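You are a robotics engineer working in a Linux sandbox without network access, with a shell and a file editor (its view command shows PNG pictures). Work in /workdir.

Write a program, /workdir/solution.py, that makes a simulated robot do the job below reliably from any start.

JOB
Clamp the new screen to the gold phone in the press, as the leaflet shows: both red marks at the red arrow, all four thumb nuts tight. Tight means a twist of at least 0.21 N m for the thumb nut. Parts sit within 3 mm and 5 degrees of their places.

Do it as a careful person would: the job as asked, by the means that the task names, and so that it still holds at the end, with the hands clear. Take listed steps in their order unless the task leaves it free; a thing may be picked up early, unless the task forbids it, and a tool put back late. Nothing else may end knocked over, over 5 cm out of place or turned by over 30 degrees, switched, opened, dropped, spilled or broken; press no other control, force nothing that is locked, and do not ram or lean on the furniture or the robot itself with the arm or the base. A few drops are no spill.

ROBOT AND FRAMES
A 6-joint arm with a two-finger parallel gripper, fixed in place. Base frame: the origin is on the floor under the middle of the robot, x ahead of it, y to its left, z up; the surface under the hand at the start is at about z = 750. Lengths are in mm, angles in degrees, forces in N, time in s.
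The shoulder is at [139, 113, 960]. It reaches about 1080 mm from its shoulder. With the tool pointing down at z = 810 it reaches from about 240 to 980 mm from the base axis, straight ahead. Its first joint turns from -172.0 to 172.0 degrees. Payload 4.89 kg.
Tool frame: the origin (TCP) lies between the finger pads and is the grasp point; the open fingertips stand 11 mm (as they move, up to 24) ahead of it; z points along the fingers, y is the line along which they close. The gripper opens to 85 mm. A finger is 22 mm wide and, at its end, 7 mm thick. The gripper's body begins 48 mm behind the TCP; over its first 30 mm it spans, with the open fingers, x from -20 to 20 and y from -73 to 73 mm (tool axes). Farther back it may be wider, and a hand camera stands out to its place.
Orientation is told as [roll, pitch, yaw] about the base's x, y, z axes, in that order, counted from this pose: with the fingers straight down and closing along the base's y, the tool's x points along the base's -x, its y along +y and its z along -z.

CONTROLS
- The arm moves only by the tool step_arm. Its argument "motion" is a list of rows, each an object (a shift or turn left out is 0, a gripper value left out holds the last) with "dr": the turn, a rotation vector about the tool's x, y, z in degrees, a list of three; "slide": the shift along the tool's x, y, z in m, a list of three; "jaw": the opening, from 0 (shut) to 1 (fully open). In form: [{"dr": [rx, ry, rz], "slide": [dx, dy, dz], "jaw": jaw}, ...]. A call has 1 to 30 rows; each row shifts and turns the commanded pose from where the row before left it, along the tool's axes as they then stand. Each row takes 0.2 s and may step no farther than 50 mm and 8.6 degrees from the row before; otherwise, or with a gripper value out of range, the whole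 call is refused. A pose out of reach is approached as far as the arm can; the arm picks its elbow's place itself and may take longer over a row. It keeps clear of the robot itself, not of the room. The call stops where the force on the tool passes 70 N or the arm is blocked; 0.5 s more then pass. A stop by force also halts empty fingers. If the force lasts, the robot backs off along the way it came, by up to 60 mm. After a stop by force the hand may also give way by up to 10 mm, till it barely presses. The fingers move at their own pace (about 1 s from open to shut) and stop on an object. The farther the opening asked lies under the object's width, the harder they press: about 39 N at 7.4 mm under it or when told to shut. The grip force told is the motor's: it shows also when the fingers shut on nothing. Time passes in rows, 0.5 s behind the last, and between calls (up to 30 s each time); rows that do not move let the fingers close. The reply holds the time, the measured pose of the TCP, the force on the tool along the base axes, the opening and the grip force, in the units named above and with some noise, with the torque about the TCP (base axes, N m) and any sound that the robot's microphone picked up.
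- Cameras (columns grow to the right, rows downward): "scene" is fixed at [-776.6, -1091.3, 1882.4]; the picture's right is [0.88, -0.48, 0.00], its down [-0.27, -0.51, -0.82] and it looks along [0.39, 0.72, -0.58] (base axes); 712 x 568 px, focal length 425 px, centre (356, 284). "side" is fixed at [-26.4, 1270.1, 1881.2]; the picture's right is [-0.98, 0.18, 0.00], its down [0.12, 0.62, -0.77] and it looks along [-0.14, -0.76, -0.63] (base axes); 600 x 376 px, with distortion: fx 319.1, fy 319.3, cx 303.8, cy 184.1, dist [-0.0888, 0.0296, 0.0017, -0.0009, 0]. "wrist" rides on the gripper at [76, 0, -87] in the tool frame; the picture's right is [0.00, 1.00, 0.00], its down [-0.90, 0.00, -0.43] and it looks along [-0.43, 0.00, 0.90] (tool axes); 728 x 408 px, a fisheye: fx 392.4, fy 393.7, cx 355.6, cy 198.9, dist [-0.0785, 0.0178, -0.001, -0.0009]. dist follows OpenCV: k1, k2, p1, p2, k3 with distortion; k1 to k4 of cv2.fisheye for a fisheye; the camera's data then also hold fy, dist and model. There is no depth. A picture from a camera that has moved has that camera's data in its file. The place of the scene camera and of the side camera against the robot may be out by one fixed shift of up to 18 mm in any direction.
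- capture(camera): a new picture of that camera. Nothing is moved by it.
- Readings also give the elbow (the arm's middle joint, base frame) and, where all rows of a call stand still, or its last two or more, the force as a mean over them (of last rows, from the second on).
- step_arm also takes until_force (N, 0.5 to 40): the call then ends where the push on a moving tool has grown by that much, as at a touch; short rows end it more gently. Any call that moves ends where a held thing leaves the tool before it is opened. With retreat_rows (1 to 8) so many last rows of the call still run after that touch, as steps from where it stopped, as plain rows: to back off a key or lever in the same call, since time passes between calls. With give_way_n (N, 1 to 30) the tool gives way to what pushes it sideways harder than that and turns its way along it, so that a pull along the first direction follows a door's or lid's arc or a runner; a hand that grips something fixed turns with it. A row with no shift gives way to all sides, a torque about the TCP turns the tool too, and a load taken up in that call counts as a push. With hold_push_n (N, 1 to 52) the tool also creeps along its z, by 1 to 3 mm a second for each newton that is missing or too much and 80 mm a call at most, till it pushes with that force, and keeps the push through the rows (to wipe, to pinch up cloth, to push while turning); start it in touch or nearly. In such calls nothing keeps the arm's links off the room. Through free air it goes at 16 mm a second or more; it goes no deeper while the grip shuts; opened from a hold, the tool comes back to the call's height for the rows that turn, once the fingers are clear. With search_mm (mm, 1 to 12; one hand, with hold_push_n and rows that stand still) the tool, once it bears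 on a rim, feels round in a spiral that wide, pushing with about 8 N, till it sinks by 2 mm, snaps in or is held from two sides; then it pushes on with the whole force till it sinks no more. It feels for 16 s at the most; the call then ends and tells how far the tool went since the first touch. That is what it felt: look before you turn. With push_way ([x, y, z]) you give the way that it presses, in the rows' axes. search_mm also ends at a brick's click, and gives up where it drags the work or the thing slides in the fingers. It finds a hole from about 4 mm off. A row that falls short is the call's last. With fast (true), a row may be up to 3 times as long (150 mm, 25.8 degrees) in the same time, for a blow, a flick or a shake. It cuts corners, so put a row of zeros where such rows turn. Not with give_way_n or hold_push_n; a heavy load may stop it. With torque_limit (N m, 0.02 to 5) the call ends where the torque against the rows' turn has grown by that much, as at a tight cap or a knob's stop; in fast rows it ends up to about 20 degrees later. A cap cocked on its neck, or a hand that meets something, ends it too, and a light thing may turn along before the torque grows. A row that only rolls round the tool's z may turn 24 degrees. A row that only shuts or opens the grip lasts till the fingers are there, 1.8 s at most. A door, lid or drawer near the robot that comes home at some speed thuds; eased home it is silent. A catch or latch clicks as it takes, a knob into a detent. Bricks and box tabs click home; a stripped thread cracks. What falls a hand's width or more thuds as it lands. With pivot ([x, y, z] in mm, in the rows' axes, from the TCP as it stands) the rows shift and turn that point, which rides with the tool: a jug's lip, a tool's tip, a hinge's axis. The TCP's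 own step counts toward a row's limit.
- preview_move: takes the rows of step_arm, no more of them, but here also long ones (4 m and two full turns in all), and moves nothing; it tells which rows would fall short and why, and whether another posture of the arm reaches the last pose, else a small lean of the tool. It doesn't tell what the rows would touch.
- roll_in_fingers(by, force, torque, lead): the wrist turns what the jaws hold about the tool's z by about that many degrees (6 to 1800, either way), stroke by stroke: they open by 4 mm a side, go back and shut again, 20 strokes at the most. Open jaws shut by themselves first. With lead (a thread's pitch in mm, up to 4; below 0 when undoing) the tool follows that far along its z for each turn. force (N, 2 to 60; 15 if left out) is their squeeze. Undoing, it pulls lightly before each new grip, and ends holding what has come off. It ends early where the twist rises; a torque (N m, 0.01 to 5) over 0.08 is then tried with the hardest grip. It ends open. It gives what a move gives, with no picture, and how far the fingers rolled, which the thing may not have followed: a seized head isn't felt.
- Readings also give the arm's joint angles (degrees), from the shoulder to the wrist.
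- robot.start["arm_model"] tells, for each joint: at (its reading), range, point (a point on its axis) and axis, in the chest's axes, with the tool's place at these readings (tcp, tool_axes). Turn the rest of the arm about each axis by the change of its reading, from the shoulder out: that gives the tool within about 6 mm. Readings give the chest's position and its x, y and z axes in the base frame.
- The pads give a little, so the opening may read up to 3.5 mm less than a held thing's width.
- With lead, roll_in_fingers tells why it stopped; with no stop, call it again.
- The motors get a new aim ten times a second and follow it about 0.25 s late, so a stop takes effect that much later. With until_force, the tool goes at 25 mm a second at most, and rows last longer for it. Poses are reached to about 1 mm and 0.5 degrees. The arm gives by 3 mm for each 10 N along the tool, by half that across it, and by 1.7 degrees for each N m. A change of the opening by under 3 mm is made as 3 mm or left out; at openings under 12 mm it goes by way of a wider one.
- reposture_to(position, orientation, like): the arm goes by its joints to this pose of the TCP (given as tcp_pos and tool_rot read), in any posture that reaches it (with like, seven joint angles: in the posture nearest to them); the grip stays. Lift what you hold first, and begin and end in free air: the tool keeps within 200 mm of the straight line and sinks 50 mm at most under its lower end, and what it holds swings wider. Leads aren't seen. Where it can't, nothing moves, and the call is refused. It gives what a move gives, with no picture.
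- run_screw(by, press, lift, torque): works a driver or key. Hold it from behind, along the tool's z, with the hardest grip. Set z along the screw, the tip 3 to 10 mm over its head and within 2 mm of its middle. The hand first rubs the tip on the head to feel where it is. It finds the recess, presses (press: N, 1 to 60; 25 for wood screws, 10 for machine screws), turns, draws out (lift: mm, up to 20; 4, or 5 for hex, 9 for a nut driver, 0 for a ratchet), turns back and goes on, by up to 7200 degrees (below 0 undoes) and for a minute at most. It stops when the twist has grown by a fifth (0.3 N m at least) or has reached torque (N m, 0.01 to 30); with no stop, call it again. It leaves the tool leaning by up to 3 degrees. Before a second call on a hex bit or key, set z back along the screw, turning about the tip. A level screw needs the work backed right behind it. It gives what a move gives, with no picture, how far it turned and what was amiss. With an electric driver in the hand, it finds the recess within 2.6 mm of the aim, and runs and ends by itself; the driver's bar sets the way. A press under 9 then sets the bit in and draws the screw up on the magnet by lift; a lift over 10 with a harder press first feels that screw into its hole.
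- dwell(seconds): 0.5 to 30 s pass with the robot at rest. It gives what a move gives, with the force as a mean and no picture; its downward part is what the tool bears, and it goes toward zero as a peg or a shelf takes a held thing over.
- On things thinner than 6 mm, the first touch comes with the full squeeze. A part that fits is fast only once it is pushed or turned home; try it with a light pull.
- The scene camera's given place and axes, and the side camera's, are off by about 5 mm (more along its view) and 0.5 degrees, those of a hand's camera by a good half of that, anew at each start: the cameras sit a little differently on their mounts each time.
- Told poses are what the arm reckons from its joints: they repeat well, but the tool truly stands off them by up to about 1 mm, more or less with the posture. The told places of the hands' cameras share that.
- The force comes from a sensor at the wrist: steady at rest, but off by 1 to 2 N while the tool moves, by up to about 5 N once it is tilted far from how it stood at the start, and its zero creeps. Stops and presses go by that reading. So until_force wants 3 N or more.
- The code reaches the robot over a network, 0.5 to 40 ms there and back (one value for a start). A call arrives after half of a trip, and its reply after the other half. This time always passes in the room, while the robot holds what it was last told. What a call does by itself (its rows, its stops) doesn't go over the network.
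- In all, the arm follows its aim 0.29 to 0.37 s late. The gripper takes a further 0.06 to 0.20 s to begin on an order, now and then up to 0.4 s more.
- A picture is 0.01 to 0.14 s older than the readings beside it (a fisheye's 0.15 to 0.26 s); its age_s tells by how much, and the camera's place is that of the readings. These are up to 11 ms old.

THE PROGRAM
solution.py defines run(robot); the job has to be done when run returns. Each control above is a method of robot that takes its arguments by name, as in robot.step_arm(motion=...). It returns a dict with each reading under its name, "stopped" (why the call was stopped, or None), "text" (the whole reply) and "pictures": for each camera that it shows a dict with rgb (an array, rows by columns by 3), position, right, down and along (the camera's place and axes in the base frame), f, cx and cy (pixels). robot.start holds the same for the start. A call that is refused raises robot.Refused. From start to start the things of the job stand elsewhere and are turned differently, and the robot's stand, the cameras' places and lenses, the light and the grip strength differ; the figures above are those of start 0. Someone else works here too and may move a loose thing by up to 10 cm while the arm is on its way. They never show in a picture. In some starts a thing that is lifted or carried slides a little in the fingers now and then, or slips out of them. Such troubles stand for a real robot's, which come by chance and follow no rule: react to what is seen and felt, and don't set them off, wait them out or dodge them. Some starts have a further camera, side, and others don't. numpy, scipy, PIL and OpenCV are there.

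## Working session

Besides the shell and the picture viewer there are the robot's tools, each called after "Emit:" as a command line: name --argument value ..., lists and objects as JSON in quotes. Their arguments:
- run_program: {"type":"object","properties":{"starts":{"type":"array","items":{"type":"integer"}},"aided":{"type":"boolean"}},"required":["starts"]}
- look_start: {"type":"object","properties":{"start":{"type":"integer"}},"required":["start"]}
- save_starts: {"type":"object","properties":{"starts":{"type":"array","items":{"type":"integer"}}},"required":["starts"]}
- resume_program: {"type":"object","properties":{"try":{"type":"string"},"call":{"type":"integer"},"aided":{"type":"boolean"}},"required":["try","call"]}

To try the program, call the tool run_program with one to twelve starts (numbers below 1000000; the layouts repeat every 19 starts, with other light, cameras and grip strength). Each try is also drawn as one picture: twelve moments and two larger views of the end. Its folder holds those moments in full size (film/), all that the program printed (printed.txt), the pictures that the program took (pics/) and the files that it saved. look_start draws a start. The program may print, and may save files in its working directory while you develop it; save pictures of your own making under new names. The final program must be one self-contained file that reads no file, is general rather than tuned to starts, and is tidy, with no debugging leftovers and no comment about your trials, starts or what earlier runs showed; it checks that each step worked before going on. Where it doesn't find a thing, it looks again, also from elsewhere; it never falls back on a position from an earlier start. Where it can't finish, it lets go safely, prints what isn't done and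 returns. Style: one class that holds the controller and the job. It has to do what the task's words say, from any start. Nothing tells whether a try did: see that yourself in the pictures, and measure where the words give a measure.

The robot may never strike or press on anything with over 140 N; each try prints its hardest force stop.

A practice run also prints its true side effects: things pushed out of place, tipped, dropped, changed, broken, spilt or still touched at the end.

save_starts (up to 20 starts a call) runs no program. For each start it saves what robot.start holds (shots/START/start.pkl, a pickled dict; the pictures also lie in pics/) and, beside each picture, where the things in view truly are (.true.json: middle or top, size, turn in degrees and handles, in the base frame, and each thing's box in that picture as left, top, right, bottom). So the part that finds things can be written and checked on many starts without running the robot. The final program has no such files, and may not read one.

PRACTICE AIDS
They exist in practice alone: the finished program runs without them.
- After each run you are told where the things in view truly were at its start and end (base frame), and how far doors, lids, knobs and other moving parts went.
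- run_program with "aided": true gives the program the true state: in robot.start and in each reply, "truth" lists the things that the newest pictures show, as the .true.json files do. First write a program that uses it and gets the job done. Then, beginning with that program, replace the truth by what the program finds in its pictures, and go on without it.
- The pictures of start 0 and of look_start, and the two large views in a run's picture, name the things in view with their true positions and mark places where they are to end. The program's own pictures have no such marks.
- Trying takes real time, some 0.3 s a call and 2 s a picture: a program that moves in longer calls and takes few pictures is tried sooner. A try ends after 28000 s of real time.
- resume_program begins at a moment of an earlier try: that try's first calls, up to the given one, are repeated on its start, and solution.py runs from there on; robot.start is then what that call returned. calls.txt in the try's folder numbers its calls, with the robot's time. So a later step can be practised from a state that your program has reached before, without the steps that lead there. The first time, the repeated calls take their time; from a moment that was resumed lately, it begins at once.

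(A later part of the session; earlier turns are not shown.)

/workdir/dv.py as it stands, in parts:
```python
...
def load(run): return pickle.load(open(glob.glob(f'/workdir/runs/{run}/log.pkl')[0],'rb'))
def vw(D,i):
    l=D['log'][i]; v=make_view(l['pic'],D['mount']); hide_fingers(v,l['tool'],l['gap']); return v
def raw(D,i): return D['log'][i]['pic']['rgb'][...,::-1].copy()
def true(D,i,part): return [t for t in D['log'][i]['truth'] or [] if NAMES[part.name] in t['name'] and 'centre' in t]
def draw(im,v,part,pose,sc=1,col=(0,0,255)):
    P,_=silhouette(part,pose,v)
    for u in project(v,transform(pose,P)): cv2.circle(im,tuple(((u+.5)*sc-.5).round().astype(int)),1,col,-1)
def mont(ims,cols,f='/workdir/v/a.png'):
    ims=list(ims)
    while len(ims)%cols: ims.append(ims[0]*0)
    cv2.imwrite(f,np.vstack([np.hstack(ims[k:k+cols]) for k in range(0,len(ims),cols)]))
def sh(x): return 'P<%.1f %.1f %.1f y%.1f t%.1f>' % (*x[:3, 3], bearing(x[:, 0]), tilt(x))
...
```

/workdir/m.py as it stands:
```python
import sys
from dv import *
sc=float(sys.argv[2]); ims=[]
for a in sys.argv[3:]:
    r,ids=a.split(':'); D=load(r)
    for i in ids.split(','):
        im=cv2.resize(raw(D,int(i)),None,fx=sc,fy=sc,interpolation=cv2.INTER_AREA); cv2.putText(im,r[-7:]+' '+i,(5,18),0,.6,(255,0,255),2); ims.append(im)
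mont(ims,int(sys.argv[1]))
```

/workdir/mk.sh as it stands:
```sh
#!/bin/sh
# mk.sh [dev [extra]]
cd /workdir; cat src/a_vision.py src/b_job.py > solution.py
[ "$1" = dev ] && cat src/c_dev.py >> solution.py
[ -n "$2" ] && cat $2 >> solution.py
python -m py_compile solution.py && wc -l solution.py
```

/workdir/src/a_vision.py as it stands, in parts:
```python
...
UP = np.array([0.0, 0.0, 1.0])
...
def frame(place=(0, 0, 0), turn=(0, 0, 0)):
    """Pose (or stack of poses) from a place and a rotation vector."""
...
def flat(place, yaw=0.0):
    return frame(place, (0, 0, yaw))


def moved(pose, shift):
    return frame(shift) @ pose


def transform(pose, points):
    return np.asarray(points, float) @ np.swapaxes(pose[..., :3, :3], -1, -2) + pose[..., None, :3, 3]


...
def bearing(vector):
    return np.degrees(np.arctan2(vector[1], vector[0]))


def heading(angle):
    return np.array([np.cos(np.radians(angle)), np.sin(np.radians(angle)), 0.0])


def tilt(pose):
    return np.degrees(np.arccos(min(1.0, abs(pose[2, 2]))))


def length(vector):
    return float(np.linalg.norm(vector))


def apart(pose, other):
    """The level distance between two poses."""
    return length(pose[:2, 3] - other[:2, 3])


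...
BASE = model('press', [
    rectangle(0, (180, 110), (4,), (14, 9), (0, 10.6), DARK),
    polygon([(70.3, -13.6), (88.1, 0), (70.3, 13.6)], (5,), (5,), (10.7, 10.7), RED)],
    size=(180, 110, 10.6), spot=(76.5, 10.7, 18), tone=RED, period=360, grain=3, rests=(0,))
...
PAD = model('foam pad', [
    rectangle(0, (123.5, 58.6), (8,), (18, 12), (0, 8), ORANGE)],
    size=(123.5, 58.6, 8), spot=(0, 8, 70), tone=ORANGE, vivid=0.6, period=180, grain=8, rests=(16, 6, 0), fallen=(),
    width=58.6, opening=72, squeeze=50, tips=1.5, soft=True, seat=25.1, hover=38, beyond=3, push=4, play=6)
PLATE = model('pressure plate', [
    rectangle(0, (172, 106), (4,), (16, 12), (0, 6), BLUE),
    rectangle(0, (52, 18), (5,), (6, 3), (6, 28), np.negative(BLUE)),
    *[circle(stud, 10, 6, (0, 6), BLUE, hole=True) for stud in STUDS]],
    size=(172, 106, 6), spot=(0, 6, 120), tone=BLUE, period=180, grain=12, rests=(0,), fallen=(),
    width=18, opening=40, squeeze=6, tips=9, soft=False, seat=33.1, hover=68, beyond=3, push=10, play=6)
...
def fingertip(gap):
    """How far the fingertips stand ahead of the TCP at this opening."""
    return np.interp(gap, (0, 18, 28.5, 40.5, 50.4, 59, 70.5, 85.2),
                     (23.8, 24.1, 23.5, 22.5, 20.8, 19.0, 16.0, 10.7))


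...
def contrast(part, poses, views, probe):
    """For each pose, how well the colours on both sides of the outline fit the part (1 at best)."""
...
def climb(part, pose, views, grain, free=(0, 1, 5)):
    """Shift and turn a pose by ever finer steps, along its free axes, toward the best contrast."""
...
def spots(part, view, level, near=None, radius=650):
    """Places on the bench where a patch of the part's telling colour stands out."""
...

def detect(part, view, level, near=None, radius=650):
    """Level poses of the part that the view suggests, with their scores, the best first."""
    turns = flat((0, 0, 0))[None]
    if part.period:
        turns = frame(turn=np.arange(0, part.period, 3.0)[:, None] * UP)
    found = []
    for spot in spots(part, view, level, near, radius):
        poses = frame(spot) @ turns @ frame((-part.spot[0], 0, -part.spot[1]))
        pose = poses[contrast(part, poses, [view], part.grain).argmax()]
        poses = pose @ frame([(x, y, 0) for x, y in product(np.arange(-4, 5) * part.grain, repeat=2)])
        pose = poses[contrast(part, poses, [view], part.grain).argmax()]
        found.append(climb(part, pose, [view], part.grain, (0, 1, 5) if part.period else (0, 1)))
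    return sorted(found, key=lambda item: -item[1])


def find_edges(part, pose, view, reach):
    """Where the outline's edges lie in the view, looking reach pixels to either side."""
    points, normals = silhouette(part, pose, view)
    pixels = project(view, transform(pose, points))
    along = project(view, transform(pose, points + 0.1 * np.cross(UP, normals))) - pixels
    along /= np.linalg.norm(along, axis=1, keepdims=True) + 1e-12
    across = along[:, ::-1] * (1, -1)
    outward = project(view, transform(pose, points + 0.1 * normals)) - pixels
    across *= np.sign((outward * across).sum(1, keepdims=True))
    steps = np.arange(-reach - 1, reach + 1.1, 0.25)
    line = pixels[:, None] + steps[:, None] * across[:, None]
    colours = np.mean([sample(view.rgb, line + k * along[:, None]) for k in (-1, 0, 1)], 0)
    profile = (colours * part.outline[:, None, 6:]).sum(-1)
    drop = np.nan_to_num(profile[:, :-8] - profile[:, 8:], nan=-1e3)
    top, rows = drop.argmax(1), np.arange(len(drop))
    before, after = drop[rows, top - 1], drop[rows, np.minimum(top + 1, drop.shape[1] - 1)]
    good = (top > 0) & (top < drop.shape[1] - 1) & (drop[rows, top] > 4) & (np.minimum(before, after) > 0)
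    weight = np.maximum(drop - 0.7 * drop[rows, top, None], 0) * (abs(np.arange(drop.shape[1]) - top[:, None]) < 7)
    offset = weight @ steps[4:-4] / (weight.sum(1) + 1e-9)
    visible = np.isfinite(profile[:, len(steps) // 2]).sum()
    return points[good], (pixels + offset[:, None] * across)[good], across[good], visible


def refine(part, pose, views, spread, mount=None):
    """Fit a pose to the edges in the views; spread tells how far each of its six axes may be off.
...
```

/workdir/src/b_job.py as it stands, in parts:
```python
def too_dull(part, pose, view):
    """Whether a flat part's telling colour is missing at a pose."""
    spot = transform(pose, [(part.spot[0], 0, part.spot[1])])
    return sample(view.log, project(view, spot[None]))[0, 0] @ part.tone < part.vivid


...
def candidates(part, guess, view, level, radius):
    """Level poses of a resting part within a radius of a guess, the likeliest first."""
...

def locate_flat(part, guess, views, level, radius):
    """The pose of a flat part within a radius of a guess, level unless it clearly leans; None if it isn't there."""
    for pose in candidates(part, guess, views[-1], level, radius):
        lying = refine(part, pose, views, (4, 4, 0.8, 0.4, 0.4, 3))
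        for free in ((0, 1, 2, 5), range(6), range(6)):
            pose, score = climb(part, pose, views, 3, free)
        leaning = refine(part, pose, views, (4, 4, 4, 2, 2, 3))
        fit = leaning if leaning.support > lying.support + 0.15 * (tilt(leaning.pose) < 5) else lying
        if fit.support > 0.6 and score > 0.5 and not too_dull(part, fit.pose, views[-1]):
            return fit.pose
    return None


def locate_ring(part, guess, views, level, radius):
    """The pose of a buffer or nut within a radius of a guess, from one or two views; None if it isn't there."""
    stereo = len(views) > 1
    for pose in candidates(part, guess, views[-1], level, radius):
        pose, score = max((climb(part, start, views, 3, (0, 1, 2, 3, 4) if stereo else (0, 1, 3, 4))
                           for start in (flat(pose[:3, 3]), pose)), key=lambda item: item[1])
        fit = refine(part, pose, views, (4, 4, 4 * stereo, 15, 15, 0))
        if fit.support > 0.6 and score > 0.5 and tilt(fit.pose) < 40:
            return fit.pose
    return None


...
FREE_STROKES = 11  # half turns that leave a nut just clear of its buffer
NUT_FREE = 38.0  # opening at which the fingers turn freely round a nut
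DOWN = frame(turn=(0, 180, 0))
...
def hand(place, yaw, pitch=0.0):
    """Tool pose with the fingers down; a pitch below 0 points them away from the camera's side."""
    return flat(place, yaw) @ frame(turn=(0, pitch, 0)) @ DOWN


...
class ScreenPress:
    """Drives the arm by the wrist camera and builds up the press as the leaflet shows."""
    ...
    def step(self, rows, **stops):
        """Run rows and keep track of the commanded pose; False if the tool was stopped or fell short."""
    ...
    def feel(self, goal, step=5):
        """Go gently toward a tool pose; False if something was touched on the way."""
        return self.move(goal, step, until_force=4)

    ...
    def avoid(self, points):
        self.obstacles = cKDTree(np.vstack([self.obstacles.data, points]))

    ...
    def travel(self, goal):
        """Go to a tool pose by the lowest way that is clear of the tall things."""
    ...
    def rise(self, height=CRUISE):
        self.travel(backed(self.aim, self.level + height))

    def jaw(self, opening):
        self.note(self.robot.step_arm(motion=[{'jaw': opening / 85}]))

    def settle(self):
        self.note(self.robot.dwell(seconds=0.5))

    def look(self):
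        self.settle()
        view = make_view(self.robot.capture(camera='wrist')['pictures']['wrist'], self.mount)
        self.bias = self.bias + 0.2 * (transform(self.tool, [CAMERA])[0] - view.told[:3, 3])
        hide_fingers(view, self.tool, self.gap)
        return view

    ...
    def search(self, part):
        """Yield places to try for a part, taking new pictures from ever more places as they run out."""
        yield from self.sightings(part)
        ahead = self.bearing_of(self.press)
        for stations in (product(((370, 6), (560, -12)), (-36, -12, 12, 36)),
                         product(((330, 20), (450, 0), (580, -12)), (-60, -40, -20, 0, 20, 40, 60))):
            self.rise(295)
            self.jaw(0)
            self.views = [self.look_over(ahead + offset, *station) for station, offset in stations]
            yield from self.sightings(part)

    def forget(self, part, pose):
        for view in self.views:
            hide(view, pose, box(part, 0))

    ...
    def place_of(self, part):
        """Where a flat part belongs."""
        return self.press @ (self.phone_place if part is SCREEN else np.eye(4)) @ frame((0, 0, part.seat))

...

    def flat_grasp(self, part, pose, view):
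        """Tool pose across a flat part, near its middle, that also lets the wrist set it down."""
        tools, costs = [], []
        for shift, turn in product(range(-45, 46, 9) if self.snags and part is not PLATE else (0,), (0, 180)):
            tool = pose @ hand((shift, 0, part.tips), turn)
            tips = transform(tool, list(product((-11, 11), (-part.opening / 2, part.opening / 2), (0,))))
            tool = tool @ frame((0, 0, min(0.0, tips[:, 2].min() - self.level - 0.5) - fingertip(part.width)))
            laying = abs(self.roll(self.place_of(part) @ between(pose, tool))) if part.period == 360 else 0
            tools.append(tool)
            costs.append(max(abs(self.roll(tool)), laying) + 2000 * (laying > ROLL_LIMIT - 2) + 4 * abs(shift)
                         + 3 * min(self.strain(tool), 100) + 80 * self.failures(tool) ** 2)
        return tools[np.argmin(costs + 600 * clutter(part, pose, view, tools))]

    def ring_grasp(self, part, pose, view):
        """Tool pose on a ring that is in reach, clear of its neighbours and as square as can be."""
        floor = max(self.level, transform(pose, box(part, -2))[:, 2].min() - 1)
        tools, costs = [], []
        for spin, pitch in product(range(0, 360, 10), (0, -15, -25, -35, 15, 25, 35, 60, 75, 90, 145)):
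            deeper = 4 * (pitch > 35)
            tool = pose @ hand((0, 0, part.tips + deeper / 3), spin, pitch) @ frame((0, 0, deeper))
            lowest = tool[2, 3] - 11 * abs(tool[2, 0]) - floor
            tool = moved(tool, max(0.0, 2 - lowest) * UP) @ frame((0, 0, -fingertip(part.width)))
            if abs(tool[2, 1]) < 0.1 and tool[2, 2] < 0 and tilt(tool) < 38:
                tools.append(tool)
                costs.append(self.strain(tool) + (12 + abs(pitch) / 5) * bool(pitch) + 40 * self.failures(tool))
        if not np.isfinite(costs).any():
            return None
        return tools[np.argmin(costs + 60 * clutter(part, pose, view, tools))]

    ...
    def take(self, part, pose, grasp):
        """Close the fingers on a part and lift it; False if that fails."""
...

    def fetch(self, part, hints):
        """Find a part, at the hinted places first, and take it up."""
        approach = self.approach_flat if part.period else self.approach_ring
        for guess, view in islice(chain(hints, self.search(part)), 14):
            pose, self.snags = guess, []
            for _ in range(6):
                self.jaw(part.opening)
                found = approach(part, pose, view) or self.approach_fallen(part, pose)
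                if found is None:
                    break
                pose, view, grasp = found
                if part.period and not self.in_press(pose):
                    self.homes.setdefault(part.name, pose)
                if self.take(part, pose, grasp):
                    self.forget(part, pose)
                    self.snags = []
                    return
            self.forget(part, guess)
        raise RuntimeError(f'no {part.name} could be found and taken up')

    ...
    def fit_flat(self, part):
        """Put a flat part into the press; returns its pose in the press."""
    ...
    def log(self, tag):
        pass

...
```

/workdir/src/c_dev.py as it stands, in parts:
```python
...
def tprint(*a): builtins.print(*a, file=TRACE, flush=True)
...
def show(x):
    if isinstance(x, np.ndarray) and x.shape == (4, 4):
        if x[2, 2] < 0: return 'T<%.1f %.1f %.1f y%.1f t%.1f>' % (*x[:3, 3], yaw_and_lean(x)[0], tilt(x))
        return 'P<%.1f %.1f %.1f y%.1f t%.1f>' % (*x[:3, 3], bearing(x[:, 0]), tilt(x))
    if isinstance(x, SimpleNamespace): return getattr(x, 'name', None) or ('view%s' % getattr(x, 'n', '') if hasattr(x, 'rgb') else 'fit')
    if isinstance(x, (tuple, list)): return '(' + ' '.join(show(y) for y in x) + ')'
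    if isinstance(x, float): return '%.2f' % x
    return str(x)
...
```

View /workdir/v/a1.png

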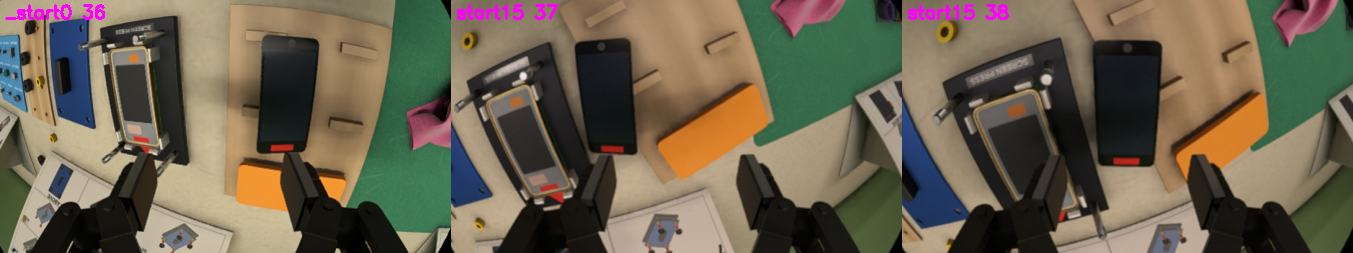

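```bash
cd /workdir; cat dv.py mkstate.py; sed 's/  */ /g' runs/036_start9/trace.txt | tac | awk '{print} /DROP/{exit}' | tac | grep -v refine | cut -c1-170 | head -14; python m.py 3 0.62 036_start2:63,72 036_start16:51,60 036_start9:61,62
```

```text
import pickle,glob,sys,numpy as np,cv2,time
exec(open('/workdir/src/a_vision.py').read()+open('/workdir/src/b_job.py').read())
np.set_printoptions(suppress=True,linewidth=200,precision=2)
NAMES={'press':'press base','phone':'gold phone','screen':'new screen','foam pad':'foam pad','pressure plate':'pressure plate','buffer':'buffer','thumb nut':'thumb nut'}
def load(run): return pickle.load(open(glob.glob(f'/workdir/runs/{run}/log.pkl')[0],'rb'))
def vw(D,i):
    l=D['log'][i]; v=make_view(l['pic'],D['mount']); hide_fingers(v,l['tool'],l['gap']); return v
def raw(D,i): return D['log'][i]['pic']['rgb'][...,::-1].copy()
def true(D,i,part): return [t for t in D['log'][i]['truth'] or [] if NAMES[part.name] in t['name'] and 'centre' in t]
def draw(im,v,part,pose,sc=1,col=(0,0,255)):
    P,_=silhouette(part,pose,v)
    for u in project(v,transform(pose,P)): cv2.circle(im,tuple(((u+.5)*sc-.5).round().astype(int)),1,col,-1)
def mont(ims,cols,f='/workdir/v/a.png'):
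    ims=list(ims)
    while len(ims)%cols: ims.append(ims[0]*0)
    cv2.imwrite(f,np.vstack([np.hstack(ims[k:k+cols]) for k in range(0,len(ims),cols)]))
def sh(x): return 'P<%.1f %.1f %.1f y%.1f t%.1f>' % (*x[:3, 3], bearing(x[:, 0]), tilt(x))
if __name__=='__main__':
    D=load(sys.argv[1]); sc=float(sys.argv[3]); ims=[]
    for i in sys.argv[4:]:
        im=cv2.resize(raw(D,int(i)),None,fx=sc,fy=sc,interpolation=cv2.INTER_AREA if sc<1 else cv2.INTER_CUBIC); cv2.putText(im,i,(5,18),0,.6,(255,0,255),2); ims.append(im)
    mont(ims,int(sys.argv[2]))
import sys
from dv import *
D=load(sys.argv[1])
print("def restore(job):")
for k in ('mount','press','studs','bias'): print(f"    job.{k} = np.array({np.asarray(D[k]).tolist()})")
print(f"    job.level = {D['level']}; job.marker = (PLATE_RIM, np.array({D['marker'].tolist()}))")
print(f"    job.homes = {{k: np.array(v) for k, v in {({k:v.tolist() for k,v in D.get('homes',{}).items()})}.items()}}")
print("    job.note(job.robot.dwell(seconds=0.5)); job.aim = job.tool")
DROP T<191.5 576.8 867.0 y89.4 t0.3>
 > lay () t=316
 check_grip -> False gap 5.1 f0 grip [ 0.44 0.67 33.18] [0.01 0.04 0.08] at P<191.0 576.3 833.8 y89.5 t0.3> TRUE[[248.0, 573.0] z[764.0, 839.0] y91 t27] #59
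 track (pressure plate P<341.0 574.8 782.7 y89.2 t0.0> view60) -> None TRUE[[248.0, 573.0] z[764.0, 839.0] y91 t27] #60
 > fetch (pressure plate ((P<341.0 574.8 782.7 y89.2 t0.0> view60))) t=320
 locate -> None TRUE[[248.0, 573.0] z[764.0, 839.0] y91 t27] #61
 approach_flat -> None 
 approach_fallen (pressure plate P<341.0 574.8 782.7 y89.2 t0.0>) -> None 
 sightings (pressure plate) -> () 
 sightings (pressure plate) -> () 
 move (T<431.6 25.7 1017.8 y4.0 t20.0> 40) -> False T<143.2 393.7 1040.3 y61.3 t11.6>None
 move (T<400.4 151.2 1017.8 y24.0 t20.0> 40) -> False T<144.0 393.6 1040.0 y61.4 t11.5>None
 move (T<-147.9 308.9 1017.8 y124.0 t20.0> 40) -> False T<-108.4 326.3 1018.0 y117.5 t19.6>None
 move (T<585.2 36.3 1038.8 y4.0 t0.0> 40) -> False T<-107.1 326.5 1018.4 y116.9 t19.6>None
```

View /workdir/v/a.png

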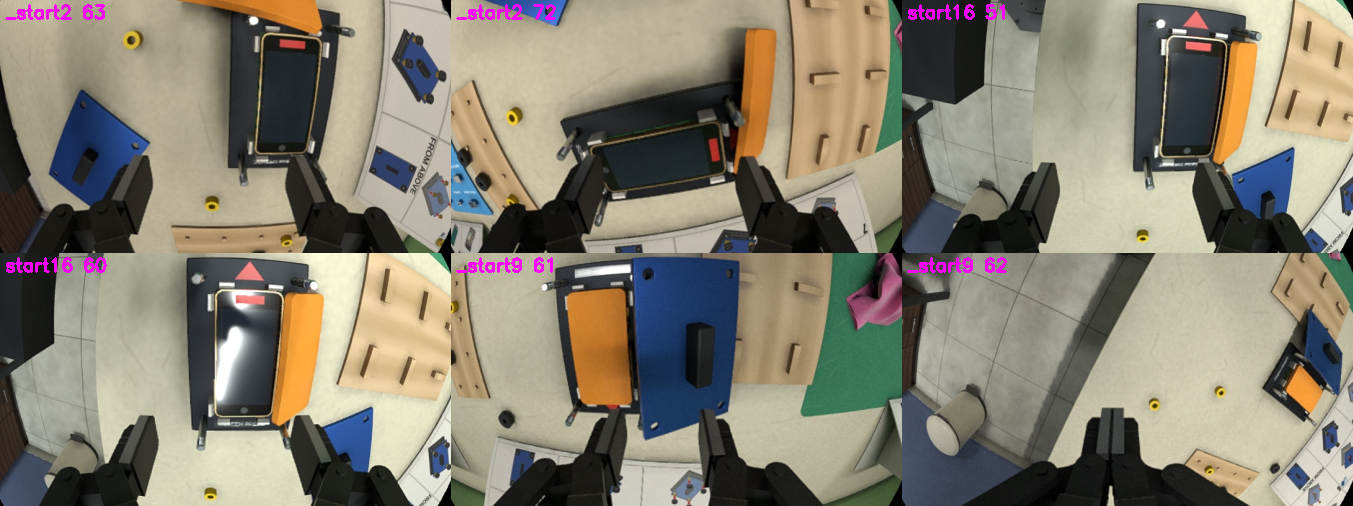

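```bash
cd /workdir; cp src/b_job.py src/b_job_v4.py; cp src/a_vision.py src/a_vision_v4.py
python - <<'E'
import re
a=open('src/a_vision.py').read()
old=a[a.index("def detect("):a.index("def find_edges(")]
new='''def detect(part, view, level, near=None, radius=650, lean=(0, 0, 0)):
    """Poses of the part, level or with this lean, that the view suggests, with their scores, the best first."""
    turns = frame(turn=np.arange(0, part.period or 1, 3.0)[:, None] * UP) @ frame(turn=lean)
    found = []
    for spot in spots(part, view, level, near, radius):
        poses = frame(spot) @ turns @ frame((-part.spot[0], 0, -part.spot[1]))
        pose = poses[contrast(part, poses, [view], part.grain).argmax()]
        poses = pose @ frame([(x, y, 0) for x, y in product(np.arange(-4, 5) * part.grain, repeat=2)])
        pose = poses[contrast(part, poses, [view], part.grain).argmax()]
        found.append(climb(part, pose, [view], part.grain, (0, 1, 5) if part.period else (0, 1)))
    return sorted(found, key=lambda item: -item[1])


'''
a=a.replace(old,new)
open('src/a_vision.py','w').write(a)
b=open('src/b_job.py').read()
old=b[b.index("def locate_flat("):b.index("def locate_ring(")]
new='''def leaning_candidates(part, guess, view, level, radius):
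    """Yield poses of a flat part that leans on something within a radius of a guess, the likeliest first."""
    leans = [(way * angle, 0, 0) for angle in (25, 45) for way in (-1, 1)] + [(0, 20, 0), (0, -20, 0)]
    found = [climb(part, pose, [view], 6, range(6)) for lean in (leans if radius else ())
             for pose, _ in detect(part, view, level + 28, guess[:3, 3], radius + part.spot[0], lean)[:2]]
    yield from [pose for pose, score in sorted(found, key=lambda item: -item[1]) if score > 0.4][:4]


def locate_flat(part, guess, views, level, radius):
    """The pose of a flat part within a radius of a guess, level unless it clearly leans; None if it isn't there."""
    search = (part, guess, views[-1], level, radius)
    for pose in chain(candidates(*search), leaning_candidates(*search)):
        lying = refine(part, pose, views, (4, 4, 0.8, 0.4, 0.4, 3))
        for free in ((0, 1, 2, 5), range(6), range(6)):
            pose, score = climb(part, pose, views, 3, free)
        leaning = refine(part, pose, views, (4, 4, 4, 2, 2, 3))
        fit = leaning if leaning.support > lying.support + 0.15 * (tilt(leaning.pose) < 5) else lying
        if fit.support > 0.6 and score > 0.5 and not too_dull(part, fit.pose, views[-1]):
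            return fit.pose
    return None


'''
b=b.replace(old,new)
open('src/b_job.py','w').write(b)
E
cat > t19.py <<'E'
from dv import *
ims=[]
for r,i,part in [('036_start2',63,PAD),('036_start2',72,PAD),('036_start16',51,PAD),('036_start16',60,PAD),('036_start9',61,PLATE),('036_start9',60,PLATE)]:
    D=load(r); v=vw(D,i); g=D['log'][i]['press']@frame((0,0,part.seat)); t=time.time()
    c=list(leaning_candidates(part,g,v,D['level'],150)); t1=time.time()-t
    for p in c:
        f=refine(part,p,[v],(4,4,4,2,2,3)); print('   ',sh(p),'%.2f'%contrast(part,p[None],[v],1.5)[0],sh(f.pose),'%.2f %.2f'%(f.support,f.seen))
    p=locate_flat(part,g,[v],D['level'],150)
    print(r,i,None if p is None else sh(p),[(x['centre'],x['yaw']+90,x['tilt']) for x in true(D,i,part)],'%.1f'%t1)
    im=raw(D,i)
    if p is not None: draw(im,v,part,p)
    elif c: draw(im,v,part,c[0],col=(255,0,255))
    ims.append(cv2.resize(im,None,fx=.62,fy=.62,interpolation=cv2.INTER_AREA))
mont(ims,3)
E
python t19.py
```

```text
    P<553.9 24.0 766.2 y165.3 t65.7> 0.40 P<554.9 24.6 766.6 y165.6 t65.9> 0.63 0.50
036_start2 63 None [([549.0, 26.0, 775.0], -14.0, 51)] 0.8
    P<546.2 14.5 792.0 y167.1 t53.7> 0.57 P<546.1 15.4 792.0 y166.2 t54.0> 0.88 0.80
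    P<545.6 11.0 774.8 y165.0 t26.4> 0.49 P<545.9 10.5 775.6 y166.6 t26.1> 0.46 0.87
    P<547.6 14.9 758.0 y156.1 t48.7> 0.44 P<546.5 14.4 758.9 y155.6 t47.2> 0.44 0.92
    P<544.1 15.6 758.6 y158.5 t21.7> 0.44 P<543.8 15.9 758.6 y159.1 t21.5> 0.41 0.90
036_start2 72 P<546.3 16.0 790.3 y166.2 t53.7> [([549.0, 26.0, 775.0], -14.0, 51)] 0.7
    P<444.2 -168.6 770.0 y100.2 t39.7> 0.80 P<446.7 -170.0 767.4 y100.2 t40.6> 1.00 0.97
    P<442.8 -169.6 772.9 y102.8 t40.1> 0.78 P<446.4 -169.9 767.9 y100.3 t40.6> 1.00 0.97
036_start16 51 P<446.0 -169.7 768.7 y100.3 t40.2> [([447.0, -169.0, 772.0], 101.0, 41)] 0.6
    P<443.6 -168.8 774.0 y102.0 t42.0> 0.78 P<445.3 -169.6 769.6 y100.6 t40.8> 0.83 0.87
    P<443.4 -168.7 773.8 y102.0 t42.4> 0.78 P<444.3 -169.8 770.9 y100.7 t39.8> 0.83 0.87
    P<461.6 -206.6 738.6 y109.2 t33.4> 0.49 P<464.7 -207.5 733.8 y108.8 t33.7> 0.58 0.88
    P<448.2 -167.3 794.4 y98.3 t61.4> 0.49 P<447.1 -167.8 793.6 y98.8 t61.8> 0.50 0.83
036_start16 60 P<445.3 -169.6 769.6 y100.5 t40.8> [([447.0, -169.0, 772.0], 101.0, 41)] 0.6
    P<252.6 572.8 786.4 y90.4 t26.7> 0.83 P<252.2 572.2 787.5 y90.2 t28.1> 0.71 0.94
    P<252.6 572.8 786.4 y90.4 t26.7> 0.83 P<252.2 572.2 787.5 y90.2 t28.1> 0.71 0.94
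    P<250.3 572.4 783.4 y92.3 t19.2> 0.60 P<250.0 571.8 782.6 y91.8 t19.7> 0.32 0.95
    P<251.8 572.1 768.3 y90.3 t18.5> 0.57 P<252.4 571.7 769.0 y90.1 t18.6> 0.49 0.96
036_start9 61 P<252.2 572.2 787.3 y90.3 t27.7> [([248.0, 573.0, 802.0], 91.0, 27)] 2.3
    P<253.9 572.7 787.3 y90.4 t25.7> 0.77 P<252.9 572.2 788.5 y90.2 t26.8> 0.83 0.79
    P<255.3 570.0 775.9 y88.2 t22.8> 0.51 P<253.5 572.2 786.5 y90.0 t26.3> 0.67 0.81
    P<246.9 571.0 798.4 y81.8 t20.8> 0.41 P<245.9 571.8 798.7 y82.1 t22.9> 0.33 0.82
036_start9 60 P<252.9 572.2 788.5 y90.2 t26.8> [([248.0, 573.0, 802.0], 91.0, 27)] 2.2
```

```bash
cd /workdir; python - <<'E'
b=open('src/b_job.py').read()
old=b[b.index("    def flat_grasp("):b.index("    def ring_grasp(")]
new=old.replace('''        tools, costs = [], []
''','''        tools, costs = [], []
        pose = pose if tilt(pose) < STEEP else flat(pose[:3, 3], bearing(pose[:, 0]))
''')
b=b.replace(old,new)
b=b.replace('''NUT_FREE = 38.0''','''STEEP = 33.0  # a flat part that leans more than this can't be grasped as it lies
NUT_FREE = 38.0''')
b=b.replace('''    def fetch(self, part, hints):''','''    def drag_clear(self, part, pose):
        """Draw a flat part that can't be grasped where it lies off the press or downhill, with the fingertips on it."""
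        leaning_apart = apart(pose, self.press) > 150 and tilt(pose) > 5
        way = heading(bearing(pose[:, 2] if leaning_apart else (pose - self.press)[:, 3]))
        top = transform(pose, [(40 * (part is PLATE), 0, part.size[2])])[0] + fingertip(0) * UP
        tool = min((hand(top, bearing(pose[:, 0]) + turn) for turn in (0, 180)), key=self.strain)
        self.jaw(0)
        self.travel(moved(tool, 35 * UP))
        if not self.feel(moved(tool, -15 * UP)):
            self.step([{'slide': (way @ self.tool[:3, :3] * 1.3 / 1000).tolist()}] * 30, hold_push_n=4)
            self.log('drag')
            self.aim = self.tool
        self.rise()
        self.snags = self.snags[:1]

    def fetch(self, part, hints):''')
b=b.replace('''            for _ in range(6):
                self.jaw(part.opening)''','''            for _ in range(9 if part.period else 6):
                self.jaw(part.opening)''')
b=b.replace('''                if self.take(part, pose, grasp):
                    self.forget(part, pose)''','''                if part.period and (tilt(pose) > STEEP or len(self.snags) > 2):
                    self.drag_clear(part, pose)
                elif self.take(part, pose, grasp):
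                    self.forget(part, pose)''')
b=b.replace("(-60, -40, -20, 0, 20, 40, 60))):","(60, 40, 20, 0, -20, -40, -60))):")
open('src/b_job.py','w').write(b)
E
grep -n "stations" src/b_job.py; head -5 runs/036_start0/calls.txt; for s in 0 15 2 5 16 9; do t=$(sed 's/  */ /g' runs/036_start$s/trace.txt | tac | awk '{print} /DROP/{exit}' | tac | grep -m1 '> fetch' | sed 's/.*t=//'); echo "$s t=$t"; awk -v t=$t '{for(i=1;i<=NF;i++) if($i ~ /^[0-9]+\.[0-9]+$/){ if ($i>t-1.2 && $i<t+1.5) print substr($0,1,110); break}}' runs/036_start$s/calls.txt; done
```

```text
409:        for stations in (product(((370, 6), (560, -12)), (-36, -12, 12, 36)),
413:            self.views = [self.look_over(ahead + offset, *station) for station, offset in stations]
1 1.5 s step_arm
2 3.6 s step_arm
3 5.1 s step_arm
4 6.1 s dwell
5 6.1 s capture
0 t=178
135 177.0 s step_arm
136 178.0 s dwell
137 178.0 s capture
15 t=184
142 183.5 s dwell
143 183.5 s capture
144 185.1 s step_arm
2 t=345
248 344.0 s step_arm
249 345.0 s dwell
250 345.0 s capture
5 t=332
255 331.5 s dwell
256 331.6 s capture
257 333.3 s step_arm
16 t=283
206 282.0 s step_arm
207 283.1 s dwell
208 283.1 s capture
9 t=320
264 319.0 s step_arm
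265 320.0 s dwell
266 320.0 s capture
267 321.3 s step_arm
```

```bash
cd /workdir; cat > mkres.py <<'E'
# mkres.py run:start:time:PART ... -> x_res.py (resume harness for flat parts)
import sys
from dv import *
S={}
for a in sys.argv[1:]:
    r,s,t,p=a.split(':'); D=load(f'{r}_start{s}'); L=min(D['log'],key=lambda l:abs(l['t']-float(t)))
    S[tuple(L['tool'][:3,3].round().tolist())]=dict(part=p,mount=D['mount'].tolist(),press=L['press'].tolist(),bias=np.asarray(D['bias']).tolist(),level=float(D['level']),homes={k:v.tolist() for k,v in D['homes'].items()},cloud=D['cloud'].round().tolist())
open('x_res.py','w').write('''
STATES = %r
def build(self):
    S = STATES[min(STATES, key=lambda k: length(self.tool[:3, 3] - k))]
    self.mount, self.press, self.bias, self.level = np.array(S['mount']), np.array(S['press']), np.array(S['bias']), S['level']
    self.homes = {k: np.array(v) for k, v in S['homes'].items()}; self.avoid(np.array(S['cloud']))
    self.settle(); self.aim = self.tool; part = globals()[S['part']]
    self.marker = (PAD, frame((0, 0, PAD.seat))) if part is PLATE else (BASE, np.eye(4))
    _fetch = self.fetch; first = [(self.place_of(part), self.look())]
    def fetch(p, hints):
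        h = hints or list(first); first.clear(); return _fetch(p, h)
    self.fetch = fetch
    tprint('RESULT', show(self.fit_flat(part)))
ScreenPress.build = build
''' % S)
E
python mkres.py 036:0:178:SCREEN 036:15:183.5:SCREEN 036:2:345:PAD 036:5:331.6:PAD 036:16:283.1:PAD 036:9:320:PLATE; ./mk.sh dev x_res.py
```

```text
1419 solution.py
```

Emit:
resume_program --try "036_start16" --call 208 --aided true

```text
start 16: the program ran to its end; ended at 781 s after 337 calls; force stops 0; side effects: none; picture: runs/037_start16/film.png
truly, at the start (base frame, mm): press base middle [398.0, -180.0, 781.0], turned 11.0 degrees; gold phone body middle [577.0, -154.0, 770.0], turned -87.0 degrees; new screen middle [572.0, -64.0, 767.0], turned -87.0 degrees; orange foam pad middle [699.0, -101.0, 770.0], turned 3.0 degrees; blue pressure plate middle [584.0, -315.0, 764.0], turned -148.0 degrees; yellow buffer middle [804.0, -564.0, 756.0], turned -141.0 degrees; yellow buffer middle [403.0, -400.0, 756.0], turned 83.0 degrees; yellow buffer middle [846.0, -527.0, 756.0], turned 77.0 degrees; yellow buffer middle [460.0, -532.0, 756.0], turned -147.0 degrees; thumb nut middle [509.0, -507.0, 764.0], turned -162.0 degrees; thumb nut middle [580.0, -565.0, 763.0], turned -90.0 degrees; thumb nut middle [637.0, -565.0, 763.0], turned -90.0 degrees; thumb nut middle [716.0, -443.0, 757.0], turned -32.0 degrees; plywood peg board middle [609.0, -538.0, 755.0], turned -90.0 degrees; sim reader middle [561.0, -641.0, 765.0], turned -92.0 degrees
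truly, at the end (base frame, mm): press base middle [396.0, -180.0, 781.0], turned 11.0 degrees; gold phone body middle [396.0, -180.0, 770.0], turned 11.0 degrees; new screen middle [396.0, -179.0, 774.0], turned 11.0 degrees; orange foam pad middle [443.0, -167.0, 773.0], turned 11.0 degrees; blue pressure plate middle [584.0, -315.0, 764.0], turned -148.0 degrees; yellow buffer middle [804.0, -564.0, 756.0], turned -141.0 degrees; yellow buffer middle [403.0, -400.0, 756.0], turned 83.0 degrees; yellow buffer middle [846.0, -527.0, 756.0], turned 77.0 degrees; yellow buffer middle [460.0, -532.0, 756.0], turned -147.0 degrees; thumb nut middle [509.0, -507.0, 764.0], turned -162.0 degrees; thumb nut middle [580.0, -565.0, 763.0], turned -90.0 degrees; thumb nut middle [637.0, -565.0, 763.0], turned -90.0 degrees; thumb nut middle [716.0, -443.0, 757.0], turned -32.0 degrees
Not done: no foam pad could be found and taken up.
END t=781 real=353 cpu=19
```

```bash
cd /workdir; sed 's/  */ /g' runs/037_start16/trace.txt | grep -v refine | cut -c1-230 | head -40; python m.py 3 0.62 037_start16:1,2,3,4,5,6
```

```text
> fit_flat (foam pad) t=285
 > fetch (foam pad ((P<399.2 -179.7 775.4 y100.7 t0.0> view0))) t=285
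 locate -> P<446.0 -170.1 768.6 y100.5 t40.6> TRUE[[447.0, -169.0] z[750.0, 795.0] y101 t41] #1
 locate -> P<445.6 -170.1 768.8 y100.6 t40.4> TRUE[[447.0, -169.0] z[750.0, 795.0] y101 t41] #2
 locate -> P<445.6 -170.0 768.6 y100.7 t40.6> TRUE[[447.0, -169.0] z[750.0, 795.0] y101 t41] #3
 approach_flat -> (P<445.6 -170.0 768.6 y100.7 t40.6> view2 T<445.6 -170.0 789.2 y-79.3 t0.0>) 
 feel (T<450.7 -169.0 783.5 y-79.3 t0.0>) -> False T<451.4 -169.2 801.7 y-78.9 t0.0> F[0.2, 0.4, 1.3]
 drag T<488.5 -161.8 774.0 y-78.9 t0.0> F [-1.6, -0.9, 3.0] T 0.01 gap 0.0 27.4 TRUE[[509.0, -507.0] z[755.0, 772.0] y-72 t3] 
 locate -> P<445.5 -170.2 768.9 y100.5 t40.5> TRUE[[447.0, -169.0] z[750.0, 795.0] y101 t41] #4
 locate -> P<445.4 -170.1 768.6 y100.8 t40.8> TRUE[[447.0, -169.0] z[750.0, 795.0] y101 t41] #5
 approach_flat -> (P<445.4 -170.1 768.6 y100.8 t40.8> view4 T<445.4 -170.1 789.2 y-79.2 t0.0>) 
 feel (T<450.6 -169.1 783.5 y-79.2 t0.0>) -> False T<451.2 -169.1 801.7 y-79.2 t0.1> F[1.3, 0.2, -0.1]
 drag T<487.9 -162.5 774.0 y-79.3 t0.1> F [-3.6, 0.0, 6.0] T 0.01 gap 0.0 33.5 TRUE[[509.0, -507.0] z[755.0, 772.0] y-72 t3] 
 locate -> P<445.0 -169.9 769.4 y100.6 t40.1> TRUE[[447.0, -169.0] z[750.0, 795.0] y101 t41] #6
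 locate -> P<445.4 -170.0 768.4 y100.7 t40.6> TRUE[[447.0, -169.0] z[750.0, 795.0] y101 t41] #7
 approach_flat -> (P<445.4 -170.0 768.4 y100.7 t40.6> view6 T<445.4 -170.0 788.9 y-79.3 t0.0>) 
 feel (T<450.5 -169.0 783.2 y-79.3 t0.0>) -> False T<451.3 -169.3 801.6 y-79.2 t0.1> F[1.4, 0.5, 1.1]
 drag T<488.2 -162.2 774.1 y-79.2 t0.1> F [-3.4, -1.5, 6.0] T 0.03 gap 0.0 33.0 TRUE[[509.0, -507.0] z[755.0, 772.0] y-72 t3] 
 locate -> P<445.1 -170.1 768.9 y100.7 t40.4> TRUE[[446.0, -169.0] z[750.0, 795.0] y101 t41] #8
 locate -> P<444.9 -169.8 768.9 y100.8 t40.5> TRUE[[446.0, -169.0] z[750.0, 795.0] y101 t41] #9
 approach_flat -> (P<444.9 -169.8 768.9 y100.8 t40.5> view8 T<444.9 -169.8 789.5 y-79.2 t0.0>) 
 feel (T<450.0 -168.8 783.8 y-79.2 t0.0>) -> False T<449.8 -169.2 801.9 y-79.1 t0.1> F[1.8, 0.2, 2.3]
 drag T<487.7 -161.9 774.2 y-79.1 t0.0> F [-2.6, -0.2, 3.7] T -0.01 gap 0.0 33.4 TRUE[[509.0, -507.0] z[755.0, 772.0] y-72 t3] 
 locate -> P<444.4 -169.7 769.2 y100.7 t40.5> TRUE[[446.0, -169.0] z[750.0, 795.0] y101 t41] #10
 locate -> P<444.6 -169.7 768.6 y100.8 t40.9> TRUE[[446.0, -169.0] z[750.0, 795.0] y101 t41] #11
 approach_flat -> (P<444.6 -169.7 768.6 y100.8 t40.9> view10 T<444.6 -169.7 789.1 y-79.2 t0.0>) 
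 feel (T<449.7 -168.7 783.4 y-79.2 t0.0>) -> False T<450.8 -168.9 800.6 y-79.6 t0.4> F[0.9, 0.6, -0.6]
 drag T<488.0 -161.4 774.2 y-79.6 t0.2> F [-2.0, 0.0, 3.0] T 0.04 gap 0.0 34.0 TRUE[[509.0, -507.0] z[755.0, 772.0] y-72 t3] 
 locate -> P<443.6 -169.0 770.3 y100.8 t41.5> TRUE[[445.0, -169.0] z[750.0, 795.0] y101 t42] #12
 locate -> P<443.7 -169.2 769.7 y100.8 t41.8> TRUE[[445.0, -169.0] z[750.0, 795.0] y101 t42] #13
 approach_flat -> (P<443.7 -169.2 769.7 y100.8 t41.8> view12 T<443.7 -169.2 790.3 y-79.2 t0.0>) 
 feel (T<448.9 -168.2 784.5 y-79.2 t0.0>) -> False T<449.1 -168.4 802.8 y-79.5 t0.1> F[0.3, 1.8, 4.6]
 drag T<485.5 -158.1 774.1 y-79.5 t0.2> F [-4.1, 0.0, 6.6] T 0.02 gap 0.0 33.8 TRUE[[509.0, -507.0] z[755.0, 772.0] y-72 t3] 
 locate -> P<443.1 -168.5 770.2 y101.0 t41.9> TRUE[[445.0, -168.0] z[750.0, 795.0] y101 t42] #14
 locate -> P<443.3 -168.8 769.3 y100.8 t42.1> TRUE[[445.0, -168.0] z[750.0, 795.0] y101 t42] #15
 approach_flat -> (P<443.3 -168.8 769.3 y100.8 t42.1> view14 T<443.3 -168.8 789.9 y-79.2 t0.0>) 
 feel (T<448.6 -167.8 784.0 y-79.2 t0.0>) -> False T<448.9 -168.0 802.6 y-79.5 t0.0> F[0.4, 0.2, -0.6]
 drag T<486.1 -157.3 774.1 y-79.5 t0.0> F [-2.3, 0.5, 3.6] T 0.0 gap 0.0 33.7 TRUE[[509.0, -507.0] z[755.0, 772.0] y-72 t3] 
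 locate -> P<443.4 -169.2 769.4 y100.7 t41.9> TRUE[[445.0, -168.0] z[750.0, 795.0] y101 t42] #16
 locate -> P<443.3 -169.0 769.5 y100.7 t42.0> TRUE[[445.0, -168.0] z[750.0, 795.0] y101 t42] #17
```

View /workdir/v/a.png

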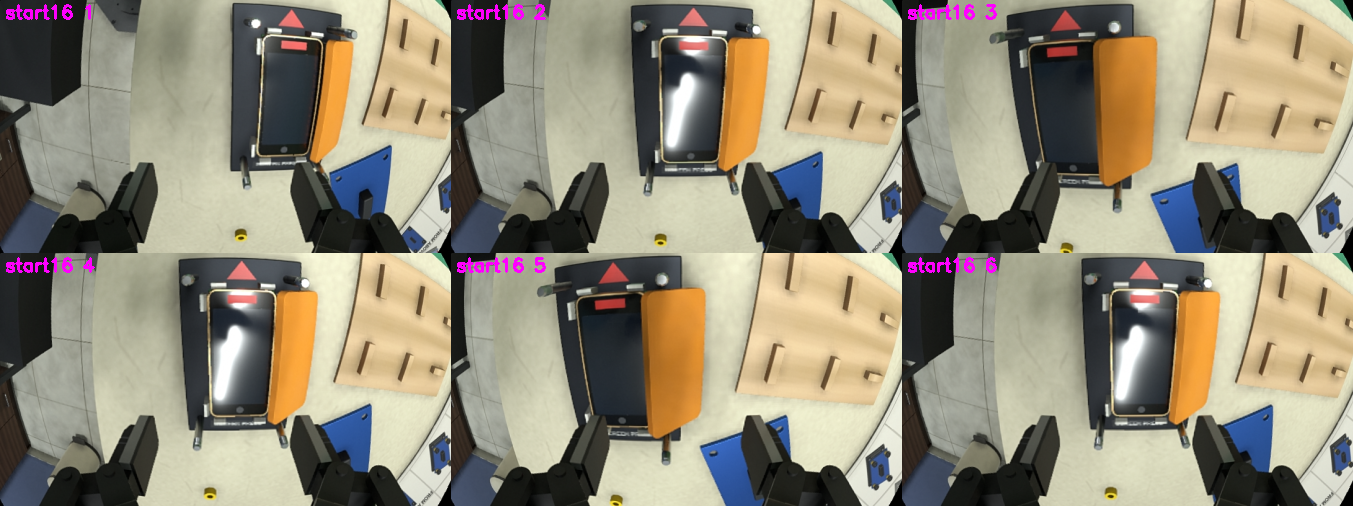

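Emit:
resume_program --try "036_start0" --call 137 --aided true

```text
start 0: the program ran to its end; ended at 819 s after 507 calls; force stops 0; side effects: none; picture: runs/038_start0/film.png
truly, at the start (base frame, mm): press base middle [605.0, -148.0, 781.0], turned -82.0 degrees; gold phone body middle [557.0, -7.0, 770.0], turned -85.0 degrees; new screen middle [549.0, 83.0, 767.0], turned -85.0 degrees; orange foam pad middle [677.0, 48.0, 770.0], turned 5.0 degrees; blue pressure plate middle [595.0, -302.0, 764.0], turned -90.0 degrees; yellow buffer middle [615.0, -394.0, 762.0], turned -26.0 degrees; yellow buffer middle [427.0, -110.0, 756.0], turned 132.0 degrees; yellow buffer middle [408.0, -249.0, 756.0], turned 0.0 degrees; thumb nut middle [511.0, -421.0, 763.0], turned 89.0 degrees; thumb nut middle [573.0, -454.0, 763.0], turned -90.0 degrees; thumb nut middle [630.0, -454.0, 763.0], turned -90.0 degrees; thumb nut middle [833.0, -491.0, 757.0], turned -172.0 degrees; ribbed plywood board middle [600.0, 42.0, 758.0], turned -85.0 degrees; plywood peg board middle [601.0, -427.0, 755.0], turned -90.0 degrees
truly, at the end (base frame, mm): press base middle [605.0, -148.0, 781.0], turned -82.0 degrees; gold phone body middle [606.0, -148.0, 770.0], turned -82.0 degrees; new screen middle [583.0, 8.0, 762.0], turned -78.0 degrees; orange foam pad middle [686.0, 31.0, 770.0], turned 12.0 degrees; blue pressure plate middle [595.0, -302.0, 764.0], turned -90.0 degrees; yellow buffer middle [740.0, -394.0, 756.0], turned -109.0 degrees; yellow buffer middle [615.0, -394.0, 762.0], turned -26.0 degrees; yellow buffer middle [427.0, -110.0, 756.0], turned 132.0 degrees; yellow buffer middle [408.0, -249.0, 756.0], turned 0.0 degrees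; thumb nut middle [511.0, -421.0, 763.0], turned 89.0 degrees; thumb nut middle [573.0, -454.0, 763.0], turned -90.0 degrees; thumb nut middle [630.0, -454.0, 763.0], turned -90.0 degrees; thumb nut middle [833.0, -491.0, 757.0], turned -172.0 degrees; ribbed plywood board middle [610.0, 15.0, 758.0], turned -78.0 degrees; pink cloth middle [495.0, 258.0, 772.0], its own corners [[453.0, 358.0, 751.0], [455.0, 272.0, 751.0], [557.0, 158.0, 751.0], [561.0, 288.0, 751.0]], 24% lying open; press leaflet middle [886.0, -220.0, 883.0], turned -92.0 degrees
Not done: no screen could be found and taken up.
END t=819 real=503 cpu=66
```

Emit:
resume_program --try "036_start9" --call 266 --aided true

```text
start 9: the program ran to its end; ended at 420 s after 76 calls; force stops 0; side effects: none; picture: runs/039_start9/film.png
truly, at the start (base frame, mm): press base middle [342.0, 575.0, 781.0], turned -1.0 degrees; gold phone body middle [205.0, 464.0, 770.0], turned -2.0 degrees; new screen middle [115.0, 466.0, 767.0], turned -2.0 degrees; orange foam pad middle [163.0, 590.0, 770.0], turned 88.0 degrees; blue pressure plate middle [479.0, 554.0, 764.0], turned -3.0 degrees; yellow buffer middle [635.0, 535.0, 762.0], turned 132.0 degrees; yellow buffer middle [597.0, 497.0, 762.0], turned -44.0 degrees; yellow buffer middle [444.0, 402.0, 756.0], turned -95.0 degrees; yellow buffer middle [518.0, 309.0, 756.0], turned -170.0 degrees; thumb nut middle [715.0, 418.0, 757.0], turned 119.0 degrees; thumb nut middle [659.0, 489.0, 763.0], turned -105.0 degrees; thumb nut middle [641.0, 577.0, 763.0], turned 1.0 degrees; thumb nut middle [534.0, 689.0, 757.0], turned 86.0 degrees; ribbed plywood board middle [161.0, 512.0, 758.0], turned -2.0 degrees; pink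 cloth middle [-58.0, 445.0, 772.0], its own corners [[-158.0, 403.0, 751.0], [-72.0, 405.0, 751.0], [42.0, 507.0, 751.0], [-87.0, 511.0, 751.0]], 24% lying open; press leaflet middle [386.0, 846.0, 883.0], turned -4.0 degrees
truly, at the end (base frame, mm): press base middle [342.0, 575.0, 781.0], turned -1.0 degrees; gold phone body middle [342.0, 575.0, 770.0], turned -1.0 degrees; new screen middle [342.0, 573.0, 775.0], turned 0.0 degrees; orange foam pad middle [342.0, 576.0, 780.0], turned 179.0 degrees; blue pressure plate middle [343.0, 576.0, 798.0], turned -1.0 degrees; yellow buffer middle [635.0, 535.0, 762.0], turned 132.0 degrees; yellow buffer middle [597.0, 497.0, 762.0], turned -44.0 degrees; yellow buffer middle [444.0, 402.0, 756.0], turned -95.0 degrees; yellow buffer middle [518.0, 309.0, 756.0], turned -170.0 degrees; thumb nut middle [715.0, 418.0, 757.0], turned 119.0 degrees; thumb nut middle [659.0, 489.0, 763.0], turned -105.0 degrees; thumb nut middle [641.0, 577.0, 763.0], turned 1.0 degrees; thumb nut middle [534.0, 689.0, 757.0], turned 86.0 degrees; ribbed plywood board middle [158.0, 513.0, 758.0], turned -2.0 degrees; press leaflet middle [386.0, 846.0, 883.0], turned -4.0 degrees; plywood peg board middle [614.0, 548.0, 755.0], turned 1.0 degrees
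END t=420 real=86 cpu=6
```

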